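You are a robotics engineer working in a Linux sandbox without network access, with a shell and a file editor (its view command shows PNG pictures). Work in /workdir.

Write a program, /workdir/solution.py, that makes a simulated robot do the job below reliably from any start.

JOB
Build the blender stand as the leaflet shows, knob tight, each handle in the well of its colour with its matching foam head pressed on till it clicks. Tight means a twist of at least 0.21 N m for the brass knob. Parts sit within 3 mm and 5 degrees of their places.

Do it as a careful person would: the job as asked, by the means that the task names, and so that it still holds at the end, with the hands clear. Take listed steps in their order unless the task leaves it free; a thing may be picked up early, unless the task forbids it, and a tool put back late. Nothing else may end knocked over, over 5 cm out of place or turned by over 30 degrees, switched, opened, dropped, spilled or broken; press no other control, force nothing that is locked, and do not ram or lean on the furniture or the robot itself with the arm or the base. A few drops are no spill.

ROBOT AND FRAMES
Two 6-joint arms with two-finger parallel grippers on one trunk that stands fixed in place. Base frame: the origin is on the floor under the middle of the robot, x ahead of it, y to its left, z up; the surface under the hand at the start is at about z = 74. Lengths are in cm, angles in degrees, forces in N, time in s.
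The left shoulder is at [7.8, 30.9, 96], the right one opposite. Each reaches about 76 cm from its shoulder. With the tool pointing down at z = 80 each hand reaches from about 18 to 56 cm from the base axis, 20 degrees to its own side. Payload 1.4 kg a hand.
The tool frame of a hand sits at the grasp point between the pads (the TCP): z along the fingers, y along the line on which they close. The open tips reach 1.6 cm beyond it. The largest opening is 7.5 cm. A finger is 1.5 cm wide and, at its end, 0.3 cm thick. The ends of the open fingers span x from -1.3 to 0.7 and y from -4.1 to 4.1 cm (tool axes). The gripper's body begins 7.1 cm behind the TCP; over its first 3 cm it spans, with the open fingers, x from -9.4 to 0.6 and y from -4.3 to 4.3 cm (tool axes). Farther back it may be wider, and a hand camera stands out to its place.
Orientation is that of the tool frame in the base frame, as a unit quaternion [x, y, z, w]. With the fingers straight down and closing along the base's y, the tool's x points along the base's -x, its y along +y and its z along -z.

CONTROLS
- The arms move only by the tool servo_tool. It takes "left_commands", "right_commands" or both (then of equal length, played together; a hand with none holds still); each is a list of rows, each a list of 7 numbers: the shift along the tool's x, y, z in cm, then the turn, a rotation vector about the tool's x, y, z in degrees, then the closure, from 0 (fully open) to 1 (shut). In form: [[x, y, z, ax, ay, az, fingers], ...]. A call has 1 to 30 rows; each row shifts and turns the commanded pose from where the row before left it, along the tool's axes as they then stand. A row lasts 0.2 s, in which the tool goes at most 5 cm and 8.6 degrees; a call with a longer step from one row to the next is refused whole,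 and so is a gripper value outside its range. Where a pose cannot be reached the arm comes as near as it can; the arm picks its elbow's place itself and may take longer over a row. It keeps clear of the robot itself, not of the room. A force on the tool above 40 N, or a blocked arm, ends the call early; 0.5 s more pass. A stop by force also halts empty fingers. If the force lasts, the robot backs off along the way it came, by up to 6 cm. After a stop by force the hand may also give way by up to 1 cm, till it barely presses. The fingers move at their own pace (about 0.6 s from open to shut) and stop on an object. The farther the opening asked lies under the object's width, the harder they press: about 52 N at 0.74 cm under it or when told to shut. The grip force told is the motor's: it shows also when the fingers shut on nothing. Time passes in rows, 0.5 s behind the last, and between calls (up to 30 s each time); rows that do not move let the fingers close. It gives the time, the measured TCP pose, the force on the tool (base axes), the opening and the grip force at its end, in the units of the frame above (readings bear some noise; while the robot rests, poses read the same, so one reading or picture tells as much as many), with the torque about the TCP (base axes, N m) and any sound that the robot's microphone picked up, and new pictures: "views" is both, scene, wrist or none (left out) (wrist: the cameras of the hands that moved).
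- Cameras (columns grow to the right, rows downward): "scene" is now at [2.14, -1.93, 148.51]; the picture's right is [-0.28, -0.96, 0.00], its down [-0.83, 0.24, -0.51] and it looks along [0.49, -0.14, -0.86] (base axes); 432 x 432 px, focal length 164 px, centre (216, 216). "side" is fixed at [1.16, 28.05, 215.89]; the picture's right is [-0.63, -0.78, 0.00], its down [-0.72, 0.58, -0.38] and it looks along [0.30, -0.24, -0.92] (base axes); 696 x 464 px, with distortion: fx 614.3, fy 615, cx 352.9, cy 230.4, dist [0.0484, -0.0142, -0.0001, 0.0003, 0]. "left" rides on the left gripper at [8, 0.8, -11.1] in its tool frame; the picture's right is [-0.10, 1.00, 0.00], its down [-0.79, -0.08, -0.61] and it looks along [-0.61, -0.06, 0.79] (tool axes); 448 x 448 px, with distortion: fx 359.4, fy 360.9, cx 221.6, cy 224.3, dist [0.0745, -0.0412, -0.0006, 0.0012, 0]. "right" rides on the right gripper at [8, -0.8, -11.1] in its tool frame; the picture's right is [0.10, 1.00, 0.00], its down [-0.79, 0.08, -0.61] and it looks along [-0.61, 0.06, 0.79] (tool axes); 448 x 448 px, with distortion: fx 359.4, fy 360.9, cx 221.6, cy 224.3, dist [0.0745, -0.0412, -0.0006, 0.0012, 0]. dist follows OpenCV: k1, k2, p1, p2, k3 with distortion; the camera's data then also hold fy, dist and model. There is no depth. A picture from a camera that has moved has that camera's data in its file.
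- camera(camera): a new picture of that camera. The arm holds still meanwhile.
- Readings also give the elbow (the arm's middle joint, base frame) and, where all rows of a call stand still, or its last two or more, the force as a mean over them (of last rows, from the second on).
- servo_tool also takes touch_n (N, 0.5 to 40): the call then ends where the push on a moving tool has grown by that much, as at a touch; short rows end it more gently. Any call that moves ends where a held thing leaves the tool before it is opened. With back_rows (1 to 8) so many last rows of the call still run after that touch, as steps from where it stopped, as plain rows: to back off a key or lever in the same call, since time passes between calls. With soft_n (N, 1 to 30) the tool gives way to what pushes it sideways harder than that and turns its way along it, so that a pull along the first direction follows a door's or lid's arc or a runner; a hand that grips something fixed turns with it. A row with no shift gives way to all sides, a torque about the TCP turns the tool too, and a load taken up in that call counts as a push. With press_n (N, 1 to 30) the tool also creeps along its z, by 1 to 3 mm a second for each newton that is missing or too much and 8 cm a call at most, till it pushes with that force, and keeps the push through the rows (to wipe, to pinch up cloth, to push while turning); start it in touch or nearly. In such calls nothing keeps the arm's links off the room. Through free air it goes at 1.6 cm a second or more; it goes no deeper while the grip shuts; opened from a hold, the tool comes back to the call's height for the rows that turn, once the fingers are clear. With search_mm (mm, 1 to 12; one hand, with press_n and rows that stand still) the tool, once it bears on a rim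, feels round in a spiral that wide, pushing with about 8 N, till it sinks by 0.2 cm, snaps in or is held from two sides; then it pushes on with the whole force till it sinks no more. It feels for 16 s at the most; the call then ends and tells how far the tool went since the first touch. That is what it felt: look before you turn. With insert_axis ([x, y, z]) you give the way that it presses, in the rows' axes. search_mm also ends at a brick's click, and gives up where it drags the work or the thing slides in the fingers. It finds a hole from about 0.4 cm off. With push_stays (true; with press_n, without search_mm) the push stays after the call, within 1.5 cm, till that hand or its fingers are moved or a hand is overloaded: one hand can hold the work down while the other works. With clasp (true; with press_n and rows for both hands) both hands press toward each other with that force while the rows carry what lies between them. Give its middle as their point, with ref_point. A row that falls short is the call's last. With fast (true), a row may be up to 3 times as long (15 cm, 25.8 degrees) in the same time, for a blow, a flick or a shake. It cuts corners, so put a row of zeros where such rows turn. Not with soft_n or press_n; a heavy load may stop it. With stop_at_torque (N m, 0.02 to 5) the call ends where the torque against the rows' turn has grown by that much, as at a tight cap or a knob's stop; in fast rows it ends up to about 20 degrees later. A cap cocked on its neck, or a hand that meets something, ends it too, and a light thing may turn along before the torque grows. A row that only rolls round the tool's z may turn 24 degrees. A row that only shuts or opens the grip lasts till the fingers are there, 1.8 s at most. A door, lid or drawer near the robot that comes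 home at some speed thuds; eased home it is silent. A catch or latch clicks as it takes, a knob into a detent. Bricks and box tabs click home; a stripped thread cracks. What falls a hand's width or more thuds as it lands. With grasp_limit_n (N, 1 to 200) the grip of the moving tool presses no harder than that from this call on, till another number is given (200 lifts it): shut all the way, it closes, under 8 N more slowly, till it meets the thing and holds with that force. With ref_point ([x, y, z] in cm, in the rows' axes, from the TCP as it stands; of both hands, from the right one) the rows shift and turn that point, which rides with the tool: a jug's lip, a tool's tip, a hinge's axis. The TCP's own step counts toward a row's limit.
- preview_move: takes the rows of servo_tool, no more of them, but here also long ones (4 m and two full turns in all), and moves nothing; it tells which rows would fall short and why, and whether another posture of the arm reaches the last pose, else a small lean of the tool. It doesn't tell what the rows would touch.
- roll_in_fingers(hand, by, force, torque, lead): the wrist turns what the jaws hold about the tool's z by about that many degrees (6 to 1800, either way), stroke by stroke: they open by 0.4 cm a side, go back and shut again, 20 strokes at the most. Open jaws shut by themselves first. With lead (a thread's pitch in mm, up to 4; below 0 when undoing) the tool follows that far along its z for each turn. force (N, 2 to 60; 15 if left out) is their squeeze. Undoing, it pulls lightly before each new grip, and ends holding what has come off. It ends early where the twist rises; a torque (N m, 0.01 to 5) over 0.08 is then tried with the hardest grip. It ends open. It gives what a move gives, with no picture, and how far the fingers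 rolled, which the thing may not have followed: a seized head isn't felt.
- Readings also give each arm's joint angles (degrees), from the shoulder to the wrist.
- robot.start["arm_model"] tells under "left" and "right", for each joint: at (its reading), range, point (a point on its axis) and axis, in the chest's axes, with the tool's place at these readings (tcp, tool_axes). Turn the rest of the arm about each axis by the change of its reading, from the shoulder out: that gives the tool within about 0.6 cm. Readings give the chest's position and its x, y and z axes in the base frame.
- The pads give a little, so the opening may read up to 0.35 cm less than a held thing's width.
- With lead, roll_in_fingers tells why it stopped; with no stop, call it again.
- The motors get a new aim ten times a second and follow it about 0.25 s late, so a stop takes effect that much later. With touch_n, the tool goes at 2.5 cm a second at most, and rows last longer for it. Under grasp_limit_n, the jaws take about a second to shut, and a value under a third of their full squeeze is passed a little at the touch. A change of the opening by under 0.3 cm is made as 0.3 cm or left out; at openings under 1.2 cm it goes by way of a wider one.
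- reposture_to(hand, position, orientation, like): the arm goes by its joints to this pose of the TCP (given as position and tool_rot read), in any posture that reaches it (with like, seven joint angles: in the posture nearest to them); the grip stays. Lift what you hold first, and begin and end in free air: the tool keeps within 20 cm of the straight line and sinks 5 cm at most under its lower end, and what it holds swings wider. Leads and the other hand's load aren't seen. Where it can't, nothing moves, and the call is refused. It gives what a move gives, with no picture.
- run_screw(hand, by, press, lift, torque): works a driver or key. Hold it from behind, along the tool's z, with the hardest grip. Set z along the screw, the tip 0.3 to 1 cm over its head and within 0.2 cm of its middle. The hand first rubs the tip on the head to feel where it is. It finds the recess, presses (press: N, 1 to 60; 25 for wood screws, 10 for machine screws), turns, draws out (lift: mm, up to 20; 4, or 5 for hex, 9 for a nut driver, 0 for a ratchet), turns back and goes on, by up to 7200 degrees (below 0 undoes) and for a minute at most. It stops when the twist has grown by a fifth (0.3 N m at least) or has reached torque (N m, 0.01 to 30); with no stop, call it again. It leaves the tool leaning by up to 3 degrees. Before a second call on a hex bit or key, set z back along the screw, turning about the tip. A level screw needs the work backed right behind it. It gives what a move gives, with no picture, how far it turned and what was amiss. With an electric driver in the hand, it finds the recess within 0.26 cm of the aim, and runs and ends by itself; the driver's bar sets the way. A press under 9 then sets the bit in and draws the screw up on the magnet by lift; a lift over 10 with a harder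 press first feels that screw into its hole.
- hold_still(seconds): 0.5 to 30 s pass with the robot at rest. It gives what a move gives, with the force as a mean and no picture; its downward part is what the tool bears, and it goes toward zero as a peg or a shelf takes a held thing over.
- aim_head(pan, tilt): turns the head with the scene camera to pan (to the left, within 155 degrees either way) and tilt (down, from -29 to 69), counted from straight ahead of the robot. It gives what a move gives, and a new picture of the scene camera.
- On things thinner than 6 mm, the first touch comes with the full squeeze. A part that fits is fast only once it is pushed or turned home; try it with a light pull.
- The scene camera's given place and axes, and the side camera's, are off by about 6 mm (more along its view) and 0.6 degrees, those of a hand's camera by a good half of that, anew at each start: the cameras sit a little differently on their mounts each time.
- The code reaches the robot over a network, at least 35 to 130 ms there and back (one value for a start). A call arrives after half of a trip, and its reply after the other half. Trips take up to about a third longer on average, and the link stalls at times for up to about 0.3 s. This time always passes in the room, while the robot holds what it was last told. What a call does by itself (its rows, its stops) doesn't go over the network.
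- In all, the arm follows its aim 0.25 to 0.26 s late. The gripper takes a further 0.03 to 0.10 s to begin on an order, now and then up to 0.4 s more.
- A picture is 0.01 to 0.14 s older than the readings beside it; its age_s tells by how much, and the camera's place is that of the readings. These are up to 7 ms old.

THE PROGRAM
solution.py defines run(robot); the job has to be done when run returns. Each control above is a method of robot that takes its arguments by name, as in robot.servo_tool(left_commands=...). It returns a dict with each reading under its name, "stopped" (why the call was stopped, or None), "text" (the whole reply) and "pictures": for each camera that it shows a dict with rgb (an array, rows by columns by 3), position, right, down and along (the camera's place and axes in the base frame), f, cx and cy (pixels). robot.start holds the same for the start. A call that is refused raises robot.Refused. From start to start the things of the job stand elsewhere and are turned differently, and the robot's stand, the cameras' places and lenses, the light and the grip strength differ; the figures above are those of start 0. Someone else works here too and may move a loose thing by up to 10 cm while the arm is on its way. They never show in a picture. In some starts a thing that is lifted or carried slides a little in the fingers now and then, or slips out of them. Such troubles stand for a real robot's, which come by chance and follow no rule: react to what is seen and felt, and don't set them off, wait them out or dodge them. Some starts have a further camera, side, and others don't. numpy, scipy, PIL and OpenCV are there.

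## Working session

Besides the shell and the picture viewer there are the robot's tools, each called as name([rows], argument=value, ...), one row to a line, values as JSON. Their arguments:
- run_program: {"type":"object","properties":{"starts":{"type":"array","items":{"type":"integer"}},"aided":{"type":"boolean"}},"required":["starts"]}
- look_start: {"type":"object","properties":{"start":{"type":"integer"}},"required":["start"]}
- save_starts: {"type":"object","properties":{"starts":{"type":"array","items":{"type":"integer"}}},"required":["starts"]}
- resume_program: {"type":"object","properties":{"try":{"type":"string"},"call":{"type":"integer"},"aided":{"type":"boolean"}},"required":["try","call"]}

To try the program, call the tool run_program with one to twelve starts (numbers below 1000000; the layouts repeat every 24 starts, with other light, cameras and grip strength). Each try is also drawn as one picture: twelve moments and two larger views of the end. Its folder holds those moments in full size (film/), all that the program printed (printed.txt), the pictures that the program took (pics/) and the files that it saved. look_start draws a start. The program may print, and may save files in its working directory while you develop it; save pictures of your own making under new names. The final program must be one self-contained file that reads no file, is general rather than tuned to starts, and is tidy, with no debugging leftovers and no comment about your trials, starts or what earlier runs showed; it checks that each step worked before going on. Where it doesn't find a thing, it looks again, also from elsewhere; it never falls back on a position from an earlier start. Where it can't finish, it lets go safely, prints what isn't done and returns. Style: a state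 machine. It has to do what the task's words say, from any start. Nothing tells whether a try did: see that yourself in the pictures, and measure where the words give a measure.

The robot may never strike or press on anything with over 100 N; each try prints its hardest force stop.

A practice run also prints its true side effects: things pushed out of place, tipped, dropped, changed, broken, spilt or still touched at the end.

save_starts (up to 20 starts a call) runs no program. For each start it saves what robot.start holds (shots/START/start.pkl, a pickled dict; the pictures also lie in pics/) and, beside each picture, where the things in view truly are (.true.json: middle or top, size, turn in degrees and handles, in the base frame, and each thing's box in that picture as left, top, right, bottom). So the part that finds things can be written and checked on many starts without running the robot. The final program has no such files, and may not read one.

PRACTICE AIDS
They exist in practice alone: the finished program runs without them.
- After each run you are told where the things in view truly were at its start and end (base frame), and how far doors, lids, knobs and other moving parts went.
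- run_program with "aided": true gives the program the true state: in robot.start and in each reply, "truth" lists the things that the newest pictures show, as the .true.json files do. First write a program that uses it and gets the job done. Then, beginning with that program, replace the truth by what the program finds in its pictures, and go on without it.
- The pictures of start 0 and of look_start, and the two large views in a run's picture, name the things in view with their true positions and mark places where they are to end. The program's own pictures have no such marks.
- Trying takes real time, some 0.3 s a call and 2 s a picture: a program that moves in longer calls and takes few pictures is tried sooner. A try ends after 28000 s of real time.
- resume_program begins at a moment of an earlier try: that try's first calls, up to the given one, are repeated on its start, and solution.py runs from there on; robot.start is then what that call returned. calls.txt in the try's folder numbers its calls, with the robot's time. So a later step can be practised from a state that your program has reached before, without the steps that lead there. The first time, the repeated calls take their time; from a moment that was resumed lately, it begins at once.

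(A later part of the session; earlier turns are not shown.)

```bash
cd /workdir && cat src/h_arm.py src/i_plan.py
```

```text
# ---------------------------------------------------------------------------------------------- the arms

PLAY = np.array([0.04, 0.25, 0.1, 0.5, 0.42, 0.5])  # how far friction keeps each joint behind its aim
STIFFNESS = np.array([400, 400, 400, 20, 20, 20])  # N m per radian
LIGHT_GRIP, FULL_GRIP = 15, 200
LINK = 5.0  # the radius of the forearm and the wrist
Load = namedtuple("Load", "part pose")  # a part in a hand, with its pose in the tool's frame


class Trouble(Exception):
    """A step did not work."""


class Stopped(Trouble):
    """The robot ended a move early."""


class Arm:
    """One arm: what it is told, what it reads, and what the calibration adds to its readings."""

    def __init__(self, hand, start):
        self.hand, self.kinematics = hand, Kinematics(hand, start["arm_model"][hand])
        self.offsets, self.sag, self.gain = np.zeros(6), np.zeros(6), np.ones(3)
        self.closure, self.load = 0.0, None
        self.claims = []  # joint angles that it is about to take, and that the other arm has to keep clear of
        self.note(start)
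        self.forget_aim()
        self.told_mount = inverse(self.kinematics.forward(self.read)) @ View(start["pictures"][hand]).pose
        self.mount = self.told_mount

    def note(self, reply):
        def reading(name):
            return np.array(reply[f"{self.hand}_{name}"], float)

        self.read = self.kinematics.sharpened(self.kinematics.from_reading(reading("joint angles")), reading("position"),
                                              Rotation.from_quat(reading("tool_rot")).as_matrix())
        self.posture, self.gap = reading("joint angles"), float(reading("finger_gap"))
        self.force = reading("mean force" if f"{self.hand}_mean force" in reply else "wrist_force")
        self.torque = reading("ft_torque")

    def forget_aim(self):
        """At the start and after a stop the robot aims at about where it is."""
        self.aim, self.wanted, self.lead, self.adrift = self.read, self.read, np.zeros(6), True

    def aims_for(self, angles):
        """What to aim at for the joints to come to some angles, one set after the other."""
        aims = []
        for wanted in angles - self.offsets + self.sag:
            self.lead, self.wanted = np.clip(self.lead + 2 * (wanted - self.wanted), -PLAY, PLAY), wanted
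            aims.append(wanted + self.lead)
        return aims

    @property
    def angles(self):
        return self.read + self.offsets

    @property
    def tool(self):
        return self.kinematics.forward(self.angles)

    def shapes(self, whole=True):
        return hand_shapes(self.tool, self.gap, whole)

    def body(self, angles):
        """The middles and radii of balls that cover the hand, its load, and the arm up to its elbow."""
        tools, joints, _ = self.kinematics.chain(angles)
        elbow, bend, wrist = np.moveaxis(joints[..., 2:5, :], -2, 0)
        links = np.stack([elbow + (bend - elbow) * share for share in np.linspace(0, 1, 6)] + [wrist], -2)
        balls = self.balls()
        return np.concatenate([apply(tools, balls[:, :3]), links], -2), np.r_[balls[:, 3], [LINK] * 7]

    def own_room(self, angles, balls):
        """The room that balls in the tool's frame and the wrist have from the robot's front bar and the shoulder."""
        tools, joints, _ = self.kinematics.chain(angles)
        x, y, z = np.moveaxis(np.concatenate([apply(tools, balls[:, :3]), joints[..., 3:5, :]], -2), -1, 0)
        post = np.hypot(x - self.kinematics.root[0], y - self.kinematics.root[1])
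        room = np.minimum(from_edge(x - BAR_FRONT, z - BAR_TOP), from_edge(post - 7, z - 100)) - np.r_[balls[:, 3], 2.2, 2.2]
        return np.minimum(room.min(-1), (angles[..., 1] + 45) / 3)

    def balls(self):
        """Balls that cover the hand and its load, in the tool's frame."""
        balls = hand_balls(self.gap)
        return balls if self.load is None else np.vstack([balls, self.load.part.balls(self.load.pose)])

    def angles_for(self, goal, tip=PAD):
        return self.kinematics.nearest(goal[None], tip)[0][0]

    def line(self, start, goal):
        """Joint angles along a straight line of the tool, and their least margin."""
        step = step_to(start, goal)
        count = math.ceil(max(np.linalg.norm(step[:3]) / 1.5, np.linalg.norm(step[3:]) / 4, 1))
        shares = np.arange(count + 1)[:, None] / count
        angles, margins = self.kinematics.nearest(start @ pose(shares * step[:3], turn(shares * step[3:])), PAD)
        return angles, margins.min()

    def spread(self, knots, shift, angle):
        """Joint angles along a way through knots, so that the tool goes in even steps of at most that size."""
        shares = np.linspace(0, len(knots) - 1, 8 * len(knots) + 24)
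        dense = np.transpose([np.interp(shares, np.arange(len(knots)), joint) for joint in np.transpose(knots)])
        tools = self.kinematics.forward(dense)
        steps = inverse(tools[:-1]) @ tools[1:]
        way = np.cumsum(np.r_[0, np.maximum(np.linalg.norm(steps[:, :3, 3], axis=1) / shift,
                                            np.linalg.norm(turn_of(steps[:, :3, :3]), axis=1) / angle) + 1e-9])
        stops = np.linspace(0, way[-1], math.ceil(way[-1]) + 1)
        return np.transpose([np.interp(stops, way, joint) for joint in dense.T])

    def push(self, force, angles):
        """How far the aim has to lie beyond some joint angles for the pads to push straight down with a force."""
        levers = np.degrees(self.kinematics.slopes(angles, PAD)[1][2]) / 100
        return np.degrees(-force * levers / STIFFNESS)

    def learn(self, goal, tip, share):
        """Allows for a share of what the tool misses of a pose. The big joints make up for a wrist that sticks."""
        change = self.angles_for(goal, tip) - self.angles
        change[3:] -= np.clip(change[3:], -0.15, 0.15)
        tool, slopes = self.kinematics.slopes(self.angles + change, tip)
        change[:3] += np.linalg.solve(slopes[:3, :3], apply(goal, tip) - apply(tool, tip))
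        self.sag = np.clip(self.sag + share * np.clip(change, -2, 2), -6, 6)


def rows_between(a, b):
    """Steps from one pose to another that are short enough for a row each."""
    step = step_to(a, b)
    count = math.ceil(max(np.linalg.norm(step[:3]) / 4.5, np.linalg.norm(step[3:]) / 8, 1))
    poses = [nudged(a, step * k / count) for k in range(count + 1)]
    return [step_to(start, end) for start, end in zip(poses, poses[1:])]


class Rig:
    """The robot's two arms and their cameras."""

    def __init__(self, robot):
        self.robot, self.arms = robot, [Arm(hand, robot.start) for hand in HANDS]
        self.said = ""

    def other(self, arm):
        return self.arms[1 - self.arms.index(arm)]

    def call(self, **arguments):
        try:
            reply = self.robot.servo_tool(**arguments)
        except self.robot.Refused as refusal:
            raise Trouble(f"a move was refused ({refusal})") from refusal
        for arm in self.arms:
            arm.note(reply)
        self.said += reply["text"]
        return reply

    def fix_aim(self, arm):
        """Rows are steps from the robot's aim, so it has to be known exactly: sets it to where the arm is."""
        tool = arm.kinematics.forward(arm.read)
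        try:
            reply = self.robot.reposture_to(hand=arm.hand, position=tool[:3, 3].tolist(), like=arm.posture.tolist(),
                                            orientation=Rotation.from_matrix(tool[:3, :3]).as_quat().tolist())
        except self.robot.Refused:
            log("  aim not fixed")  # dev
            return
        arm.aim, arm.adrift = arm.read, bool(reply["stopped"])
        arm.note(reply)

    def play(self, arm, aims, rest=2, **options):
        """Takes an arm's aim through some joint angles, a row for each, and rests there for some rows."""
        if arm.adrift:
            self.fix_aim(arm)
        poses = arm.kinematics.forward([arm.aim, *aims] + [aims[-1]] * rest)
        rows = [[*map(float, step), arm.closure] for a, b in zip(poses, poses[1:]) for step in rows_between(a, b)]
        for first in range(0, len(rows), 30):
            reply = self.call(**{f"{arm.hand}_commands": rows[first:first + 30]}, **options)
            if reply["stopped"]:
                arm.forget_aim()
                raise Stopped(f"the {arm.hand} arm was stopped ({reply['stopped']})")
            if "out of reach" in reply["text"]:
                arm.forget_aim()
                raise Trouble(f"the {arm.hand} arm fell short")
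        arm.aim = aims[-1]

    def follow(self, arm, knots, pace=3.0, rest=2):
        """Moves through free air along knots of joint angles, at so many cm a row."""
        self.play(arm, arm.aims_for(arm.spread([arm.angles, *knots], pace, min(2.3 * pace, 6.5))[1:]), rest)
        if rest > 1:
            arm.learn(arm.kinematics.forward(knots[-1]), PAD, 0.6)

    def straight(self, arm, goal, pace=1.5, rest=2):
        angles, margin = arm.line(arm.tool, goal)
        if margin < -2:
            raise Trouble(f"the {arm.hand} arm can't follow a straight line")
        self.follow(arm, angles[1:], pace, rest)

    def steer(self, arm, goal, tip=PAD, learn=0.3):
        """One short step to a pose. A share of what the tip misses of it is allowed for in the next."""
        aim, = arm.aims_for(arm.angles_for(goal, tip)[None])
        self.play(arm, arm.spread([arm.aim, aim], 0.6, 3)[1:])
        arm.learn(goal, tip, learn)

    def settle(self, arm, goal):
        """Steers in free air till the pads are at a pose."""
        for _ in range(5):
            if np.linalg.norm(apply(arm.tool, PAD) - apply(goal, PAD)) < 0.25:
                return
            self.steer(arm, goal, learn=0.5)
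        raise Trouble(f"the {arm.hand} hand doesn't get where it should")

    def grip(self, arm, opening, force=FULL_GRIP, rows=3):
        arm.closure = float(np.clip(1 - opening / OPEN, 0, 1))
        self.play(arm, [arm.aim], rows, grasp_limit_n=force)

    def pictures(self, *arms):
        rows = {f"{arm.hand}_commands": [[0, 0, 0, 0, 0, 0, arm.closure]] for arm in arms}
        pictures = self.call(views="wrist", **rows)["pictures"]
        return [pictures[arm.hand] for arm in arms]

    def look(self, *arms):
        """What some hands' cameras see now, with what the hands themselves hide."""
        views = []
        for arm, picture in zip(arms, self.pictures(*arms)):
            views.append(View(picture, arm.gain))
            views[-1].pose = arm.tool @ arm.mount
        for arm, view in zip(arms, views):
            view.hands = arm.shapes(False) + self.other(arm).shapes()
            view.cover(view.hands)
        return views


# ---------------------------------------------------------------------------------------------- calibration

Shot = namedtuple("Shot", "arm read gap picture")


def sight_plate(shot, rough):
    """The camera's pose as seen from the plate in one picture and the weights of its six errors, or None."""
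    view = View(shot.picture)
    plate, score = spot_plate(view, rough[:2, 3] - 7, rough[:2, 3] + 7)
    if score < 3.5:
        return None
    plate = petals_seen(view, plate)
    hand = hand_shapes(shot.arm.kinematics.forward(shot.read), shot.gap, False)
    found = fit([(view, [(POST, plate)] + hand)], PLATE, plate, plate, [2, 2, 2, 5, 5, 5])
    if found.share < 0.6 or found.count < 120:
        return None
    seen, lever = inverse(found.pose) @ view.pose, np.eye(6)
    lever[:3, 3:] = np.radians(np.cross(np.eye(3), seen[:3, 3]))
    spread = found.spread + lever @ np.diag(np.repeat([0.05, 0.12], 3) ** 2) @ lever.T
    return seen, np.linalg.inv(np.linalg.cholesky(spread))


def calibrate(arms, sightings, rough):
    """Sets the joints' offsets and the cameras' mounts so that all sightings agree on the plate's pose; gives that."""
    start = np.r_[rough[:3, 3], heading(rough[:3, 0]), np.zeros(24)]
    sigma = np.r_[5, 5, 0.05, 10, np.tile([2] * 6 + [0.25] * 3 + [0.3] * 3, 2)]

    def misses(x):
        back, errors, out = inverse(pose(x[:3], about(Z, x[3]))), x[4:].reshape(2, 2, 6), [(x - start) / sigma]
        for shot, seen, weights in sightings:
            offsets, slip = errors[arms.index(shot.arm)]
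            camera = shot.arm.kinematics.forward(shot.read + offsets) @ nudged(shot.arm.told_mount, slip)
            out.append(weights @ step_to(pose(), back @ camera @ inverse(seen)))
        return np.concatenate(out)

    x = least_squares(misses, least_squares(misses, start).x, loss="soft_l1", f_scale=2.5).x
    plate = pose(x[:3], about(Z, x[3]))
    for arm, (offsets, slip) in zip(arms, x[4:].reshape(2, 2, 6)):
        arm.offsets, arm.mount = offsets, nudged(arm.told_mount, slip)
        views = [view_of(shot) for shot, _, _ in sightings if shot.arm is arm]
        whites = [view.colours(pixels)[sample(view.free, pixels) > 0.99]
                  for view in views for pixels in [view.project(apply(plate, ring(3.5, 0, 24)))]]
        arm.gain = arm.gain * 200 / np.median(np.vstack(whites), 0)
    return plate


def view_of(shot):
    view, tool = View(shot.picture, shot.arm.gain), shot.arm.kinematics.forward(shot.read + shot.arm.offsets)
    view.pose, view.hands = tool @ shot.arm.mount, hand_shapes(tool, shot.gap, False)
    view.cover(view.hands)
    return view


# ---------------------------------------------------------------------------------------------- planning

TRAVEL_HEIGHT = 85.5  # above everything that stands loose on the table
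SIGHT_ANGLE = 19.0  # from the tool's axis to the middle of what its camera sees past the fingers
GRID_STEP = 5
GRID = np.arange(-180.0, 180.0, GRID_STEP)
GRIPS = pose(rotation=attitude(GRID[None], GRID[:, None])) @ pose(-PAD)  # by tilt and yaw, about the pads' point
PICK_ROOM, RELEASE_ROOM, PICK_RISE = 1.8, 0.9, 5.0
DETOUR = 6.0  # the cost of setting a part down and taking it anew
Pick = namedtuple("Pick", "cost arm pose grip")  # the part's pose, and the tool's pose in the part's frame


def excess(value, scale):
    return (np.maximum(value, 0) / scale) ** 2


def hidden(hiders, point, eyes, grow=0.3):
    """From which of some places a point is hidden."""
    return np.any([shape.hides(place, point, eyes, grow) for shape, place in hiders] + [np.zeros(len(eyes), bool)], 0)


class Planner:
    """Chooses grips, viewpoints and ways that keep clear of what is on the table."""

    def __init__(self, rig, bench):
        self.rig, self.bench = rig, bench

    def room(self, arm, angles, skip=()):
        """The room that an arm has at each of some joint angles, and the height of its lowest point."""
        other = self.rig.other(arm)
        centres, radii = arm.body(angles)
        room = np.minimum(self.bench.clearance(centres, radii, skip), arm.own_room(angles, arm.balls()))
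        for theirs, sizes in map(other.body, [other.angles, *other.claims]):
            apart = cdist(centres.reshape(-1, 3), theirs).reshape(len(centres), len(radii), -1) - radii[:, None] - sizes
            apart -= np.where((radii[:, None] == LINK) & (sizes == LINK), 4, 1.5)
            room = np.minimum(room, apart.min((1, 2)))
        return room, (centres[..., 2] - radii).min(1)

    def exits(self, arm, tool):
        """Straight ways from a pose up into free air, each with its cost."""
        home, out = unit((arm.kinematics.root - tool[:3, 3]) * [1, 1, 0]), []
        least = min(1.0, arm.kinematics.solve(tool)[1] - 0.3)
        for rise, back in itertools.product((0, 3, 6, 9, 13, 17), (0, 4, 10)):
            angles, margin = arm.line(tool, shifted(tool, rise * Z + back * home))
            if margin > least:
                room, lowest = self.room(arm, angles)
                if room.min() > min(room[0] - 0.2, 1.0) and room[-1] > 1.2:
                    out.append((rise + 1.5 * back + 4 * max(TRAVEL_HEIGHT - lowest[-1], 0), angles, lowest[-1]))
        return out

    def departures(self, arm):
        """The same from where an arm is. If it is hemmed in, it goes straight up as far as it can."""
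        lines = [arm.line(arm.tool, shifted(arm.tool, rise * Z)) for rise in (12, 9, 6, 3, 1)]
        angles = max(lines, key=lambda line: min(line[1], 0))[0]
        return self.exits(arm, arm.tool) or [(0, angles, self.room(arm, angles)[1][-1])]

    def route(self, arm, goal):
        """Three stretches of joint angles to a pose: up, across and down."""
        pairs = sorted(itertools.product(self.departures(arm), self.exits(arm, goal)),
                       key=lambda pair: pair[0][0] + pair[1][0])
        high = arm.kinematics.solve(pose([34, 18 * SIDE[arm.hand], 102], attitude(-15 * SIDE[arm.hand], 25)))[0]
        for via in ([], [high]):
            for (_, up, first), (_, down, last) in pairs[:10] + pairs[10::6]:
                across = arm.spread([up[-1], *via, down[-1]], 1.5, 4)
                room, lowest = self.room(arm, across)
                if room.min() > min(room[0] - 0.1, 1.2) and lowest.min() > min(first, last, TRAVEL_HEIGHT) - 0.7:
                    return up, across, down[::-1]
        raise Trouble(f"no free way for the {arm.hand} arm")

    def viewpoints(self, arm, point, distance, slope, yaw_cost=lambda yaws: 0, hiders=(), also=()):
        """Tool poses from which an arm's camera sees a point, the best first, each with its cost.

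        The slope is that of the line of sight from straight down. Points named by also had better be unhidden too.
        """
        yaws, slopes, distances = (a.ravel() for a in np.meshgrid(
            np.arange(-150.0, 151, 7.5), np.arange(0.0, 81, 5), distance + np.array([-3, 0, 3, 6, 10, 15, 22])))
        rotations = attitude(yaws, slopes - SIGHT_ANGLE)
        reach = arm.mount[:3, 3] + distances[:, None] * (about(Y, -SIGHT_ANGLE) @ Z)
        tools = pose(point - (rotations @ reach[..., None])[..., 0], rotations)
        angles, margins = arm.kinematics.solve(tools)
        costs = (((slopes - slope) / 12) ** 2 + ((distances - distance) / 5) ** 2 + yaw_cost(yaws)
                 + excess(12 - margins, 8) + (angles[:, 4] / 70) ** 2 + (angles[:, 5] / 90) ** 2)
        order = np.flatnonzero(margins > 3)
        order, out = order[np.argsort(costs[order])], []
        for first in range(0, len(order), 120):
            batch = order[first:first + 120]
            room, lowest = self.room(arm, angles[batch])
            eyes = (tools[batch] @ arm.mount)[:, :3, 3]
            extra = 10 * hidden(hiders, point, eyes) + sum(2 * hidden(hiders, spot, eyes) for spot in also)
            out += [(cost, tools[i]) for i, cost, ok in
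                    zip(batch, costs[batch] + extra, (room > 2.2) & (lowest > TRAVEL_HEIGHT - 3)) if ok]
            if out and min(cost for cost, _ in out) < costs[batch[-1]]:
                break
        return sorted(out, key=lambda option: option[0])

    def hold_costs(self, arm, tools, opening, rise, skip):
        """What it costs to come down by rise into each of some tool poses; infinite where it can't be done."""
        angles, margins = arm.kinematics.solve(tools)
        margins = np.minimum(margins, arm.kinematics.solve(shifted(tools, rise * Z))[1])
        costs, ok = np.full(margins.shape, np.inf), (margins > 1) & (tools[..., 2, 2] < 0.05)
        if ok.any():
            balls = hand_balls(opening)
            room = self.bench.clearance(apply(tools[ok], balls[:, :3]), balls[:, 3], skip)
            room = np.minimum(room, arm.own_room(angles[ok], balls) - 1)
            tilts = np.degrees(np.arccos(-tools[ok][:, 2, 2].clip(-1, 1)))
            costs[ok] = np.where(room > 0, excess(0.9 - room, 0.35) + excess(14 - margins[ok], 7)
                                 + excess(abs(tilts - 22) - 8, 25) + (angles[ok][:, 4] / 45) ** 2
                                 + (angles[ok][:, 5] / 75) ** 2, np.inf)
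        return costs

    def pick_costs(self, arm, part, tools, skip):
        """The same for tool poses that take a part, which the hand's camera had better see before."""
        costs = self.hold_costs(arm, tools, part.width + PICK_ROOM, PICK_RISE, skip)
        ok = costs < 4 * DETOUR
        if ok.any():
            eyes = (tools[ok] @ arm.mount)[:, :3, 3] + PICK_RISE * Z
            costs[ok] += 2.5 * hidden(self.bench.hiders((*skip, "post")), apply(part.pose, part.grip * Z), eyes, 0.5)
        return costs

    def seat_costs(self, arm, part, tools):
        """The same for tool poses that hold a part in its seat, whose mouth the hand's camera had better see."""
        drops, skip = part.drop(tools[..., 2, 2]), (part.name, *part.mates)
        costs = excess(drops, 1.5) + self.hold_costs(arm, shifted(tools, drops[..., None] * Z), part.width + RELEASE_ROOM,
                                                     part.entry + 1, skip)
        ok = costs < 3 * DETOUR
        if part.kind in ("handle", "head") and ok.any():
            mouth, eyes = self.bench.seat(part)[:3, 3] + part.entry * Z, (tools[ok] @ arm.mount)[:, :3, 3] + part.entry * Z
            near = [(other.shape, other.pose) for other in self.bench.parts.values()
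                    if other.seated and other.name not in (*skip, "disc", "spacer")]
            slopes = np.degrees(np.arccos(unit(eyes - mouth)[:, 2]))
            costs[ok] += 1.5 * hidden(near, mouth, eyes, 0.6) + excess(50 - slopes, 8) * (part.kind == "head")
        return costs

    def seat_table(self, arm, part):
        """The cost of seating a part for each grip on it."""
        table = self.seat_costs(arm, part, self.bench.seat(part) @ pose(part.grip * Z) @ GRIPS)
        if part.square:
            return np.tile(table.reshape(len(GRID), 4, -1).min(1), 4)
        return table.min(1, keepdims=True) + 0 * GRID

    def free_spots(self, part):
        """Some free places on the mat in easy reach."""
        points = self.bench.level(MAT_TOP + 0.5)[::3, ::3].reshape(-1, 3)
        points = points[self.bench.within_mat(points) > part.radius + 1.5]
        rooms = self.bench.clearance(points[:, None], np.zeros(1), (part.name,), False)
        spots = []
        for middle in ([33, 0], [33, 17], [33, -17]):
            costs = np.linalg.norm(points[:, :2] - middle, axis=1) + 3 * np.maximum(part.radius + 5 - rooms, 0)
            for _ in range(3):
                for spot in spots:
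                    costs[np.linalg.norm(points - spot, axis=1) < 4.5] = np.inf
                costs[rooms < part.radius + 1] = np.inf
                if np.isfinite(costs.min()):
                    spots.append(points[costs.argmin()])
        return [np.r_[spot[:2], MAT_TOP] for spot in spots]

    def detours(self, part):
        """For each arm the ways to set a part down, as (spot, slope of its axis, costs by grip tilt and yaw)."""
        arms, out = self.rig.arms, {arm: [] for arm in self.rig.arms}
        onward = {arm: self.seat_table(arm, part).min(1) for arm in arms}
        spots = self.free_spots(part)
        standing, lying = (DETOUR + 4, DETOUR + 1) if part.kind == "handle" else (DETOUR, 2 * DETOUR)

        def tables(spot, height):
            return {arm: self.hold_costs(arm, pose(spot + height * Z) @ GRIPS, part.width + PICK_ROOM, PICK_RISE,
                                         (part.name,)) for arm in arms}

        def sloped(table, slope):
            return np.roll(table, slope // GRID_STEP, 0)

        for spot in spots:
            table = tables(spot, part.grip)
            after = standing + min((table[arm].min(1) + onward[arm]).min() for arm in arms)
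            for arm, lean in itertools.product(arms, range(-part.lean, part.lean + 1, GRID_STEP)):
                out[arm].append((spot, lean, sloped(table[arm], lean) + after + (lean / 10) ** 2))
        if part.name == "disc":
            return out
        onward = {arm: np.min([onward[arm]] + [costs.min(1) for _, _, costs in out[arm]], 0) for arm in arms}
        for spot in spots[::2]:
            table = tables(spot, part.radius)
            after = lying + np.min([np.roll((sloped(table[arm], slope) + onward[arm][:, None]).min(0), half)
                                    for arm in arms for slope, half in ((90, 0), (-90, len(GRID) // 2))], 0)
            for arm, slope in itertools.product(arms, (80, 90, 100, -80, -90, -100)):
                out[arm].append((spot, slope, sloped(table[arm], slope) + np.roll(after, (slope < 0) * len(GRID) // 2)
                                 + (abs(slope) != 90)))
        return out

    def pick(self, part, aside=False):
        """The best way to take a part, or None: so that it can be seated at once, or else set down for a better grip."""
        grips = pose(part.grip * Z) @ GRIPS
        skip = (part.name, *part.mates) if self.bench.over_seat(part, part.pose) else (part.name,)
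        costs = [(arm, stance, self.pick_costs(arm, part, stance @ grips, skip))
                 for arm in self.rig.arms for stance in part.stances()]

        def best(onward):
            totals = [(table + onward[arm], arm, stance) for arm, stance, table in costs]
            return min((Pick(total.min(), arm, stance, grips.reshape(-1, 4, 4)[total.argmin()])
                        for total, arm, stance in totals), key=lambda choice: choice.cost)

        choice = best({arm: self.seat_table(arm, part) if part.keyed and not aside else np.inf for arm in self.rig.arms})
        if choice.cost > DETOUR + 3:
            onward = {arm: np.min([np.full(len(GRID), np.inf)] + [table.min(1) for _, _, table in ways], 0)[:, None]
                      for arm, ways in self.detours(part).items()}
            choice = min(choice, best(onward), key=lambda option: option.cost)
        return choice if np.isfinite(choice.cost) else None

    def pick_if(self, part, changes):
        """The best way to take a part if some others had other poses."""
        poses = {other: other.pose for other in changes}
        try:
            for other, place in changes.items():
                other.pose = place
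            return self.pick(part)
        finally:
            for other, place in poses.items():
                other.pose = place

    def blocker(self, part):
        """The loose part that has to be moved before another can be taken, or None."""
        options = []
        for other in self.bench.parts.values():
            if other is not part and other.pose is not None and not other.seated:
                freed = np.linalg.norm(other.middle - part.middle) < 16 and self.pick_if(part, {other: None})
                taken = freed and self.pick(other, True)
                if taken:
                    options.append((freed.cost + taken.cost, other))
        return min(options, key=lambda option: option[0])[1] if options else None

    def shut_in(self, part):
        """Whether the growing stand will be so much in the way of a part that it is better moved now."""
        if part.pose is None or self.bench.local(part.middle)[0] < 0:
            return False
        later = self.pick_if(part, {other: self.bench.seat(other) for other in self.bench.parts.values()
                                    if other is not part and other.step <= part.step})
        if later and later.cost < DETOUR + 3:
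            return False
        now = self.pick(part, True)
        return now is not None and (later is None or later.cost > now.cost + 3)

    def put(self, arm, aside=False):
        """Where to take the part in a hand: its pose there, and whether that is its seat."""
        part, held = arm.load
        places = self.bench.seat(part) @ pose(rotation=about(Z, GRID[::90 // GRID_STEP] if part.square else GRID))
        costs = self.seat_costs(arm, part, places @ inverse(held))
        best = costs.min() if part.keyed and not aside else np.inf, places[costs.argmin()], True
        if best[0] > DETOUR + 2:
            tilt = math.degrees(math.atan2(-held[0, 2], -held[2, 2]))
            row = round((tilt + 180) / GRID_STEP) % len(GRID)
            spin = about(Z, -heading(held[1, :3]) + 90)
            for spot, slope, table in self.detours(part)[arm]:
                if table[row].min() < best[0]:
                    rotation = about(Z, GRID[table[row].argmin()]) @ about(Y, slope) @ spin
                    foot = spot - rotation[:, 2] * [1, 1, 0] * part.grip + part.depth(rotation[:, 2]) * Z
                    best = table[row].min(), pose(foot, rotation), False
        if not np.isfinite(best[0]):
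            raise Trouble(f"no way to put the {part.name} down")
        return best[1:]
```

```bash
cd /workdir && cat src/j_scout.py src/k_job.py
```

```text
# ---------------------------------------------------------------------------------------------- looking around

# places to look at, in the plate's frame on an arm's own side: x, y, distance, slope of the view, its turn outward
SURVEY = ((-17, 12, 38, 20, 0), (-17, 32, 38, 20, 0), (-4, 34, 36, 25, 20), (10, 34, 36, 35, 0), (10, 16, 34, 35, 0),
          (-6, 18, 36, 25, 30))
ROUND_THE_PLATE = ((0, 0, 30, 25, 0), (0, 0, 30, 35, 45), (0, 0, 32, 60, 35), (0, 0, 30, 55, 0), (0, 0, 32, 60, -35),
                   (0, 0, 30, 35, -50))


def parking(arm):
    return pose([26, 45 * SIDE[arm.hand], 103], attitude(30 * SIDE[arm.hand], 10))


def facing(yaw, scale):
    """A cost for the yaws of a camera that should face one way."""
    return lambda yaws: (wrap(yaws - yaw) / scale) ** 2


def across(yaw):
    """A cost for the yaws of a camera that should look across a direction, from either side."""
    return lambda yaws: excess(abs(abs(wrap(yaws - yaw)) - 90) - 15, 18)


class Scout:
    """Moves the arms through free air, and finds things with their cameras."""

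    def __init__(self, rig, bench, planner):
        self.rig, self.bench, self.planner = rig, bench, planner

    def go(self, arm, goal, pace=3.0, rest=2):
        up, across, down = self.planner.route(arm, goal)
        self.rig.follow(arm, [*up[1:], *across[1:], *down[1:]], pace, rest)

    def park(self, arm):
        if np.linalg.norm(step_to(arm.tool, parking(arm))) > 5:
            self.go(arm, parking(arm), rest=0)

    def viewpoint(self, arm, *wish):
        options = self.planner.viewpoints(arm, *wish)
        if not options:
            raise Trouble(f"no place for the {arm.hand} camera")
        return options[0][1]

    def look_at(self, arm, *wish):
        self.go(arm, self.viewpoint(arm, *wish), rest=1)
        return self.rig.look(arm)[0]

    def nearest_arm(self, point):
        return min(self.rig.arms, key=lambda arm: np.linalg.norm(arm.kinematics.root - point))

    def sweep(self, stops):
        """Pictures of places beside the plate, from one arm after the other."""
        shots = []
        for arm in self.rig.arms:
            self.park(self.rig.other(arm))
            for x, y, distance, slope, aside in stops:
                point = apply(self.bench.plate, [x, y * SIDE[arm.hand], 0])
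                yaw = heading(point - arm.kinematics.root) + aside * SIDE[arm.hand]
                self.go(arm, self.viewpoint(arm, point, distance, slope, facing(yaw, 20)), rest=1)
                picture = self.rig.pictures(arm)[0]
                shots.append(Shot(arm, arm.read, arm.gap, picture))
        return shots

    def inspect(self, part, rough):
        """Two close looks at where a part should be. Gives its fitted pose, or None if it isn't there."""
        bench, point = self.bench, apply(rough, part.height / 2 * Z)
        arm, hiders = self.nearest_arm(point), bench.hiders((part.name, "post"))
        self.park(self.rig.other(arm))
        distance = 20 + part.radius + 0.7 * part.height
        views = [self.look_at(arm, point, distance, 10, lambda yaws: 0, hiders)]
        first, along = heading(point - views[0].eye), heading(rough[:3, 2])

        def yaw_cost(yaws):
            if part.square and slope_of(rough) > 30:
                return (wrap(yaws - along, 180) / 20) ** 2
            return excess(45 - abs(wrap(yaws - first)), 20)

        views.append(self.look_at(arm, point, distance, 50, yaw_cost, hiders))
        clean = unexplained(bench, views, part)
        options = [(0, rough[:3, 3], rough[:3, 2]), polish(bench, clean, part, rough[:3, 3], rough[:3, 2], (0.3, 0.25, 0.15)),
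                   search_at(bench, clean, part, point, [0])]

        def weighed(option):
            found = measure(bench, views, part, pose(option[1], swing(Z, option[2])))
            return found, likeness(clean, part, found.pose[None, :3, 3], found.pose[None, :3, 2])[0]

        fits = [weighed(option) for option in options]
        if max(found.share + score for found, score in fits) < 1.75:
            fits += [weighed(search_at(bench, clean, part, point, [slope])) for slope in slopes_of(part)]
        found, score = max(fits, key=lambda pair: pair[0].share + pair[1])
        log("inspect", part.name, found.pose[:3, 3], "slope", slope_of(found.pose), "yaw", heading(found.pose[:3, 0]), "share", found.share, found.count, "like", score, [slope_of(f.pose) for f, s in fits], [f.share + s for f, s in fits])  # dev
        show("inspect", views, part.shape, found.pose)  # dev
        if part.reversible and not bench.over_seat(part, found.pose) and not bore_seen(views, part, found.pose):
            return None
        sunk = found.pose[2, 3] - part.depth(found.pose[:3, 2]) < bench.floor(found.pose[:3, 3], -2) - 1
        if sunk and not bench.over_seat(part, found.pose):
            return None
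        return found.pose if found.share > 0.5 and found.count >= 25 and score > max(0.4, 1.1 - found.share) else None

    def anchored(self, views, point, hiders=()):
        """Some pictures, set right by the stand near a point, and how many pixels each may still be off."""
        follow_stand(self.bench, views, hiders)
        sights, stand = stand_in(self.bench, views, hiders)
        return views, [anchor(sight, stand, self.bench.plate, point) for sight in sights]

    def witness(self, part):
        """Whether a part is seen in its seat from the side, by one hand's camera or else by the other's."""
        point = apply(self.bench.seat(part), part.grip * Z)
        hiders = self.bench.hiders((part.name, *part.mates))
        for arm in sorted(self.rig.arms, key=lambda arm: np.linalg.norm(arm.kinematics.root - point)):
            self.park(self.rig.other(arm))
            self.go(arm, self.viewpoint(arm, point, 28, 62, lambda yaws: 0, hiders))
            if confirm(self.bench, *self.anchored(self.rig.look(arm), point), part):
                return True
        return False

    def hunt(self, part, near):
        """Looks for a part round a place, then on the whole table. Gives its fitted pose, or None."""
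        seat = self.bench.seat(part)
        for rise in (0.3, part.entry) if near is not None and np.hypot(*(near - seat[:3, 3])[:2]) < 3 else ():
            found = self.inspect(part, shifted(seat, rise * Z))
            if found is not None:
                return found
        if near is not None:
            arm = self.nearest_arm(near)
            self.park(self.rig.other(arm))
            ahead = heading(near - arm.kinematics.root)
            views = [self.look_at(arm, np.r_[near[:2], MAT_TOP], 42, 25, facing(ahead + aside, 25)) for aside in (-45, 0, 45)]
            found = self.verify(part, views, near, 2)
            if found is not None:
                return found
        return self.verify(part, [view_of(shot) for shot in self.sweep(SURVEY + ROUND_THE_PLATE[:1])], None, 4)

    def verify(self, part, views, near, count):
        """Inspects the likeliest places of a part in some pictures."""
        tried = []
        for score, rough in search(self.bench, unexplained(self.bench, views, part), part, near):
            if score > 0.3 and len(tried) < count and all(np.linalg.norm(rough[:3, 3] - spot) > 2 for spot in tried):
                log("seek", score, rough[:3, 3], slope_of(rough))  # dev
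                tried.append(rough[:3, 3])
                found = self.inspect(part, rough)
                if found is not None:
                    return found
        return None


# ---------------------------------------------------------------------------------------------- the job

PATIENCE = 8  # troubles and detours with one part before it is given up


class Job:
    """The state machine. Each state is a method that returns the next one."""

    def __init__(self, robot):
        self.robot, self.rig = robot, Rig(robot)
        self.bench = self.planner = self.scout = None
        self.part = self.choice = self.arm = self.fitter = None
        self.aside, self.shut_in = False, []  # whether the part is only to be set down elsewhere; others that are
        self.troubles, self.handle_checks, self.reviews = Counter(), Counter(), 0

    def run(self):
        state = self.survey
        while state:
            log("--", state.__name__, self.part.name if self.part else "")  # dev
            try:
                state = state()
            except (Trouble, ArithmeticError, ValueError, LookupError, cv2.error) as trouble:
                print(f"Trouble: {trouble}.")
                if not isinstance(trouble, Trouble): log("CRASH", traceback.format_exc())  # dev
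                self.troubles[self.part] += 1
                state = self.recover if self.troubles[self.part] < PATIENCE + 3 else self.finish

    # ------------------------------------------------------------------ finding things

    def survey(self):
        """Finds the plate, calibrates the arms on it and maps the table."""
        for arm in self.rig.arms:
            self.rig.follow(arm, [arm.kinematics.solve(parking(arm))[0]], rest=0)
        for pan, tilt in ((0, 55), (-20, 45), (20, 45), (0, 65)):
            rough, score = spot_plate(View(self.robot.aim_head(pan=pan, tilt=tilt)["pictures"]["scene"]), (25, -35), (75, 35))
            if score > 3:
                break
        else:
            raise Trouble("the base plate is nowhere to be seen")
        bench = self.bench = Bench(rough)
        self.planner = Planner(self.rig, bench)
        self.scout = Scout(self.rig, bench, self.planner)
        shots = self.scout.sweep(SURVEY + ROUND_THE_PLATE)
        sightings = [(shot, *seen) for shot in shots for seen in [sight_plate(shot, rough)] if seen]
        bench.frame = bench.plate = calibrate(self.rig.arms, sightings, rough)
        log("plate", self.bench.plate[:3, 3], heading(self.bench.plate[:3, 0]), len(sightings), [a.offsets for a in self.rig.arms])  # dev
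        take_stock(bench, [view_of(shot) for shot in shots])
        self.shut_in = [part for part in bench.parts.values() if self.planner.shut_in(part)]
        log("shut in", [part.name for part in self.shut_in])  # dev
        return self.choose

    def choose(self):
        """The next part of the leaflet's first open step: far seats first, and what gave trouble last."""
        todo = [part for part in self.bench.parts.values() if not part.seated]
        if not todo:
            return self.review
        self.shut_in = [part for part in self.shut_in if self.troubles[part] < 3]
        part = min(self.shut_in or todo, key=lambda p: (p.step, self.troubles[p] // 3, -self.bench.seat(p)[0, 3]))
        self.part, self.aside, self.fitter = part, bool(self.shut_in), None
        if self.part.name in SKIP: self.part.seated = True; return self.choose  # dev
        if self.part.kind == STOP: return None  # dev
        return self.locate if self.troubles[part] < PATIENCE else self.finish

    def locate(self):
        """Takes a close look at the part. After trouble with a head, its handle is looked at first."""
        part = self.part
        if part.kind == "head" and self.troubles[part] > self.handle_checks[part]:
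            self.handle_checks[part], handle = self.troubles[part], self.bench.parts[part.mates[0]]
            if handle.seated and not part.fast and not self.scout.witness(handle):
                handle.seated = False
                return self.choose
        found = None if part.pose is None else self.scout.inspect(part, part.pose)
        if found is None:
            part.lose()
            found = self.scout.hunt(part, part.last_seen)
        if found is None:
            self.troubles[part] += 1
            raise Trouble(f"the {part.name} is nowhere to be seen")
        part.pose, part.keyed = found, not part.square or slope_of(found) < 25
        return self.plan

    def plan(self):
        """Chooses the arm and the grip. Where there is none, a part that is in the way is moved first."""
        self.choice = self.planner.pick(self.part, self.aside)
        if self.choice is not None:
            return self.approach
        blocker = None if self.aside else self.planner.blocker(self.part)
        if blocker is None:
            raise Trouble(f"no way to take the {self.part.name}")
        self.part, self.aside = blocker, True
        return self.locate

    # ------------------------------------------------------------------ taking a part

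    def approach(self):
        part, choice = self.part, self.choice
        arm, part.pose = choice.arm, choice.pose
        self.arm = arm
        log("pick", arm.hand, "cost", choice.cost, "angles", arm.kinematics.solve(choice.pose @ choice.grip)[0], "tilt", angle_between((choice.pose @ choice.grip)[:3, 2], -Z))  # dev
        self.scout.park(self.rig.other(arm))
        self.rig.grip(arm, part.width + PICK_ROOM, rows=0)
        self.scout.go(arm, shifted(part.pose @ choice.grip, PICK_RISE * Z))
        views = self.rig.look(arm)
        found = refit(sights_of(self.bench, views, part), part.known_shape, part.pose, pose(part.middle),
                      [0.4, 0.4, 0.3, 1.5, 1.5, 1.5])
        log("hover", found.pose[:3, 3] - part.pose[:3, 3], "share", found.share, found.count)  # dev
        show("hover", views, part.shape, found.pose)  # dev
        if found.share > 0.45 and found.count >= 15:
            part.pose = found.pose
        elif not hidden(self.bench.hiders((part.name, "post")), apply(part.pose, part.grip * Z), views[0].eye[None], 0.5)[0]:
            raise Trouble(f"the {part.name} isn't where it was")
        return self.grasp

    def grasp(self):
        part, arm, rig = self.part, self.arm, self.rig
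        place, tool = part.pose, part.pose @ self.choice.grip
        rig.straight(arm, shifted(tool, 2.8 * Z))
        rig.settle(arm, shifted(tool, 2.8 * Z))
        for rise in (2, 1.2, 0.6):
            rig.steer(arm, shifted(tool, rise * Z))
            if arm.force[2] > 9:
                rig.straight(arm, shifted(arm.tool, 3 * Z))
                raise Trouble(f"the hand met something on its way to the {part.name}")
        rig.steer(arm, tool)
        before = arm.tool  # dev
        rig.grip(arm, 0)
        log("grasp: miss", step_to(before, tool), "gap", arm.gap, "of", part.width, "force", arm.force, "moved", step_to(before, arm.tool), "sag", arm.sag)  # dev
        if not part.fills(arm.gap):
            raise Trouble(f"the fingers missed the {part.name}")
        arm.load = Load(part, inverse(arm.tool) @ place)
        part.lose()
        if self.bench.over_seat(part, place):
            seat = self.bench.seat(part)
            spin = heading(place[:3, 0]) - heading(seat[:3, 0])
            self.fitter = Fitter(self.scout, arm, seat @ pose(rotation=about(Z, spin - wrap(spin, 90) * part.square)))
            return self.align
        rig.straight(arm, shifted(arm.tool, PICK_RISE * Z))
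        return self.heft

    def heft(self):
        """Sees how the part lies in the fingers."""
        views = self.rig.look(self.arm)
        was = self.arm.tool @ self.arm.load.pose  # dev
        found = measure_held(self.bench, self.arm, views, [0.15, 0.15, 0.15, 2, 3, 2])
        log("held", step_to(was, found.pose), "share", found.share, found.count, "gap", self.arm.gap)  # dev
        show("held", views, self.part.shape, found.pose)  # dev
        return self.carry

    def carry(self):
        part, arm = self.part, self.arm
        place, to_seat = self.planner.put(arm, self.aside)
        fitter = Fitter(self.scout, arm, place)
        log("put", to_seat, place[:3, 3], "slope", slope_of(place), "angles", arm.kinematics.solve(fitter.tool_for(0))[0], "tilt", angle_between(fitter.tool_for(0)[:3, 2], -Z))  # dev
        self.scout.park(self.rig.other(arm))
        self.scout.go(arm, fitter.tool_for(part.entry + 2 if to_seat else 4), pace=2.0)
        self.fitter = fitter
        return self.align if to_seat else self.set_down

    def set_down(self):
        """Puts the part on the mat, to take it anew."""
        self.fitter.touch_down()
        self.part.pose = self.arm.tool @ self.arm.load.pose
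        self.let_go(PICK_RISE)
        self.troubles[self.part] += 1
        self.shut_in = [part for part in self.shut_in if part is not self.part]
        return self.choose

    # ------------------------------------------------------------------ putting it in

    def align(self):
        part, fitter = self.part, self.fitter
        fitter.call_observer()
        for rise in (1.4, 0.5):
            if fitter.rise() > part.entry + rise:
                fitter.lower(part.entry + rise, 0.3, 12)
            fitter.sight()
        return {"knob": self.screw_on, "head": self.press_on}.get(part.kind, self.insert)

    def insert(self):
        if self.part.square:
            self.fitter.slide_on()
        else:
            self.fitter.sink()
        return self.release

    def screw_on(self):
        fitter = self.fitter
        fitter.enter(self.part.entry, 0.35, 5)
        fitter.aside = pose()
        self.scout.park(self.rig.other(self.arm))
        Turner(self.rig, self.planner, self.arm, fitter.tool_for(fitter.rise() - 0.1)).tighten()
        return self.release

    def press_on(self):
        self.fitter.press_on()
        return self.release

    def let_go(self, rise):
        arm = self.arm
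        self.rig.grip(arm, self.part.width + RELEASE_ROOM)
        arm.load = None
        self.rig.straight(arm, shifted(arm.tool, rise * Z))

    def release(self):
        part = self.part
        top = STUD_TOP - part.seat[2] if part.square else part.height
        rise, part.pose = self.fitter.rise(), self.fitter.place
        self.let_go(max(top + 1.8 - part.grip - rise, 2))
        return self.check

    def check(self):
        part = self.part
        views, slack = self.scout.anchored(self.rig.look(*self.rig.arms), apply(part.pose, part.grip * Z))
        part.seated = confirm(self.bench, views, slack, part) or self.scout.witness(part)
        if not part.seated:
            raise Trouble(f"the {part.name} isn't in its place")
        return self.choose

    # ------------------------------------------------------------------ troubles and the end

    def recover(self):
        """Goes on with a part that is still in the hand, or sets it down for a new grip; else starts that part anew."""
        part, arm, fitter = self.part, self.arm, self.fitter
        if part is None:
            return self.survey
        if arm is None or arm.load is None:
            return self.open_up
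        self.fitter = None
        if not part.fills(arm.gap):
            arm.load, part.last_seen = None, apply(arm.tool, PAD)
            return self.open_up
        if part.fast:
            part.pose = arm.tool @ arm.load.pose
            self.let_go(3)
            return self.check if part.kind == "head" else self.choose
        self.rig.straight(arm, shifted(arm.tool, max(part.entry + 2 - fitter.rise() if fitter else 0, 1) * Z))
        self.aside = self.aside or self.troubles[part] % 2 == 0 or self.troubles[part] >= PATIENCE
        return self.carry if self.aside else self.heft

    def open_up(self):
        if self.arm is not None and self.arm.closure == 1:
            self.rig.grip(self.arm, self.part.width + RELEASE_ROOM)
        return self.choose

    def review(self):
        """Looks the finished stand over from both sides. The heads vouch for what lies under them."""
        self.reviews += 1
        views, middle = [], self.bench.plate[:3, 3] + 7 * Z
        for arm in self.rig.arms:
            self.scout.park(self.rig.other(arm))
            for aside in (-35, 35):
                views.append(self.scout.look_at(arm, middle, 34, 62, facing(heading(middle - arm.kinematics.root) + aside, 15)))
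        views, slack = self.scout.anchored(views, middle)
        for part in self.bench.parts.values():
            if part.kind == "head":
                part.seated = confirm(self.bench, views, slack, part) or self.scout.witness(part)
        done = all(part.seated for part in self.bench.parts.values())
        return self.finish if done or self.reviews > 2 else self.choose

    def finish(self):
        """Sets down what is still held, takes both hands clear and tells how things stand."""
        for arm, step in itertools.product(self.rig.arms, (self.unload, self.open, self.scout.park)) if self.scout else ():
            try:
                step(arm)
            except Trouble as trouble:
                print(f"Trouble: {trouble}.")
        undone = [part.name for part in (self.bench.parts if self.bench else all_parts()).values() if not part.seated]
        print(f"Not done: {', '.join(undone)}." if undone else "The stand is built.")

    def unload(self, arm):
        if arm.load is not None and not arm.load.part.fast:
            held = arm.tool @ arm.load.pose
            height = held[2, 3] - arm.load.part.depth(held[:3, 2]) - self.bench.floor(held[:3, 3])
            Fitter(self.scout, arm, shifted(held, -height * Z)).touch_down()

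    def open(self, arm):
        arm.load = None
        if arm.closure == 1:
            self.rig.grip(arm, arm.gap + RELEASE_ROOM)


def run(robot):
    Job(robot).run()
```

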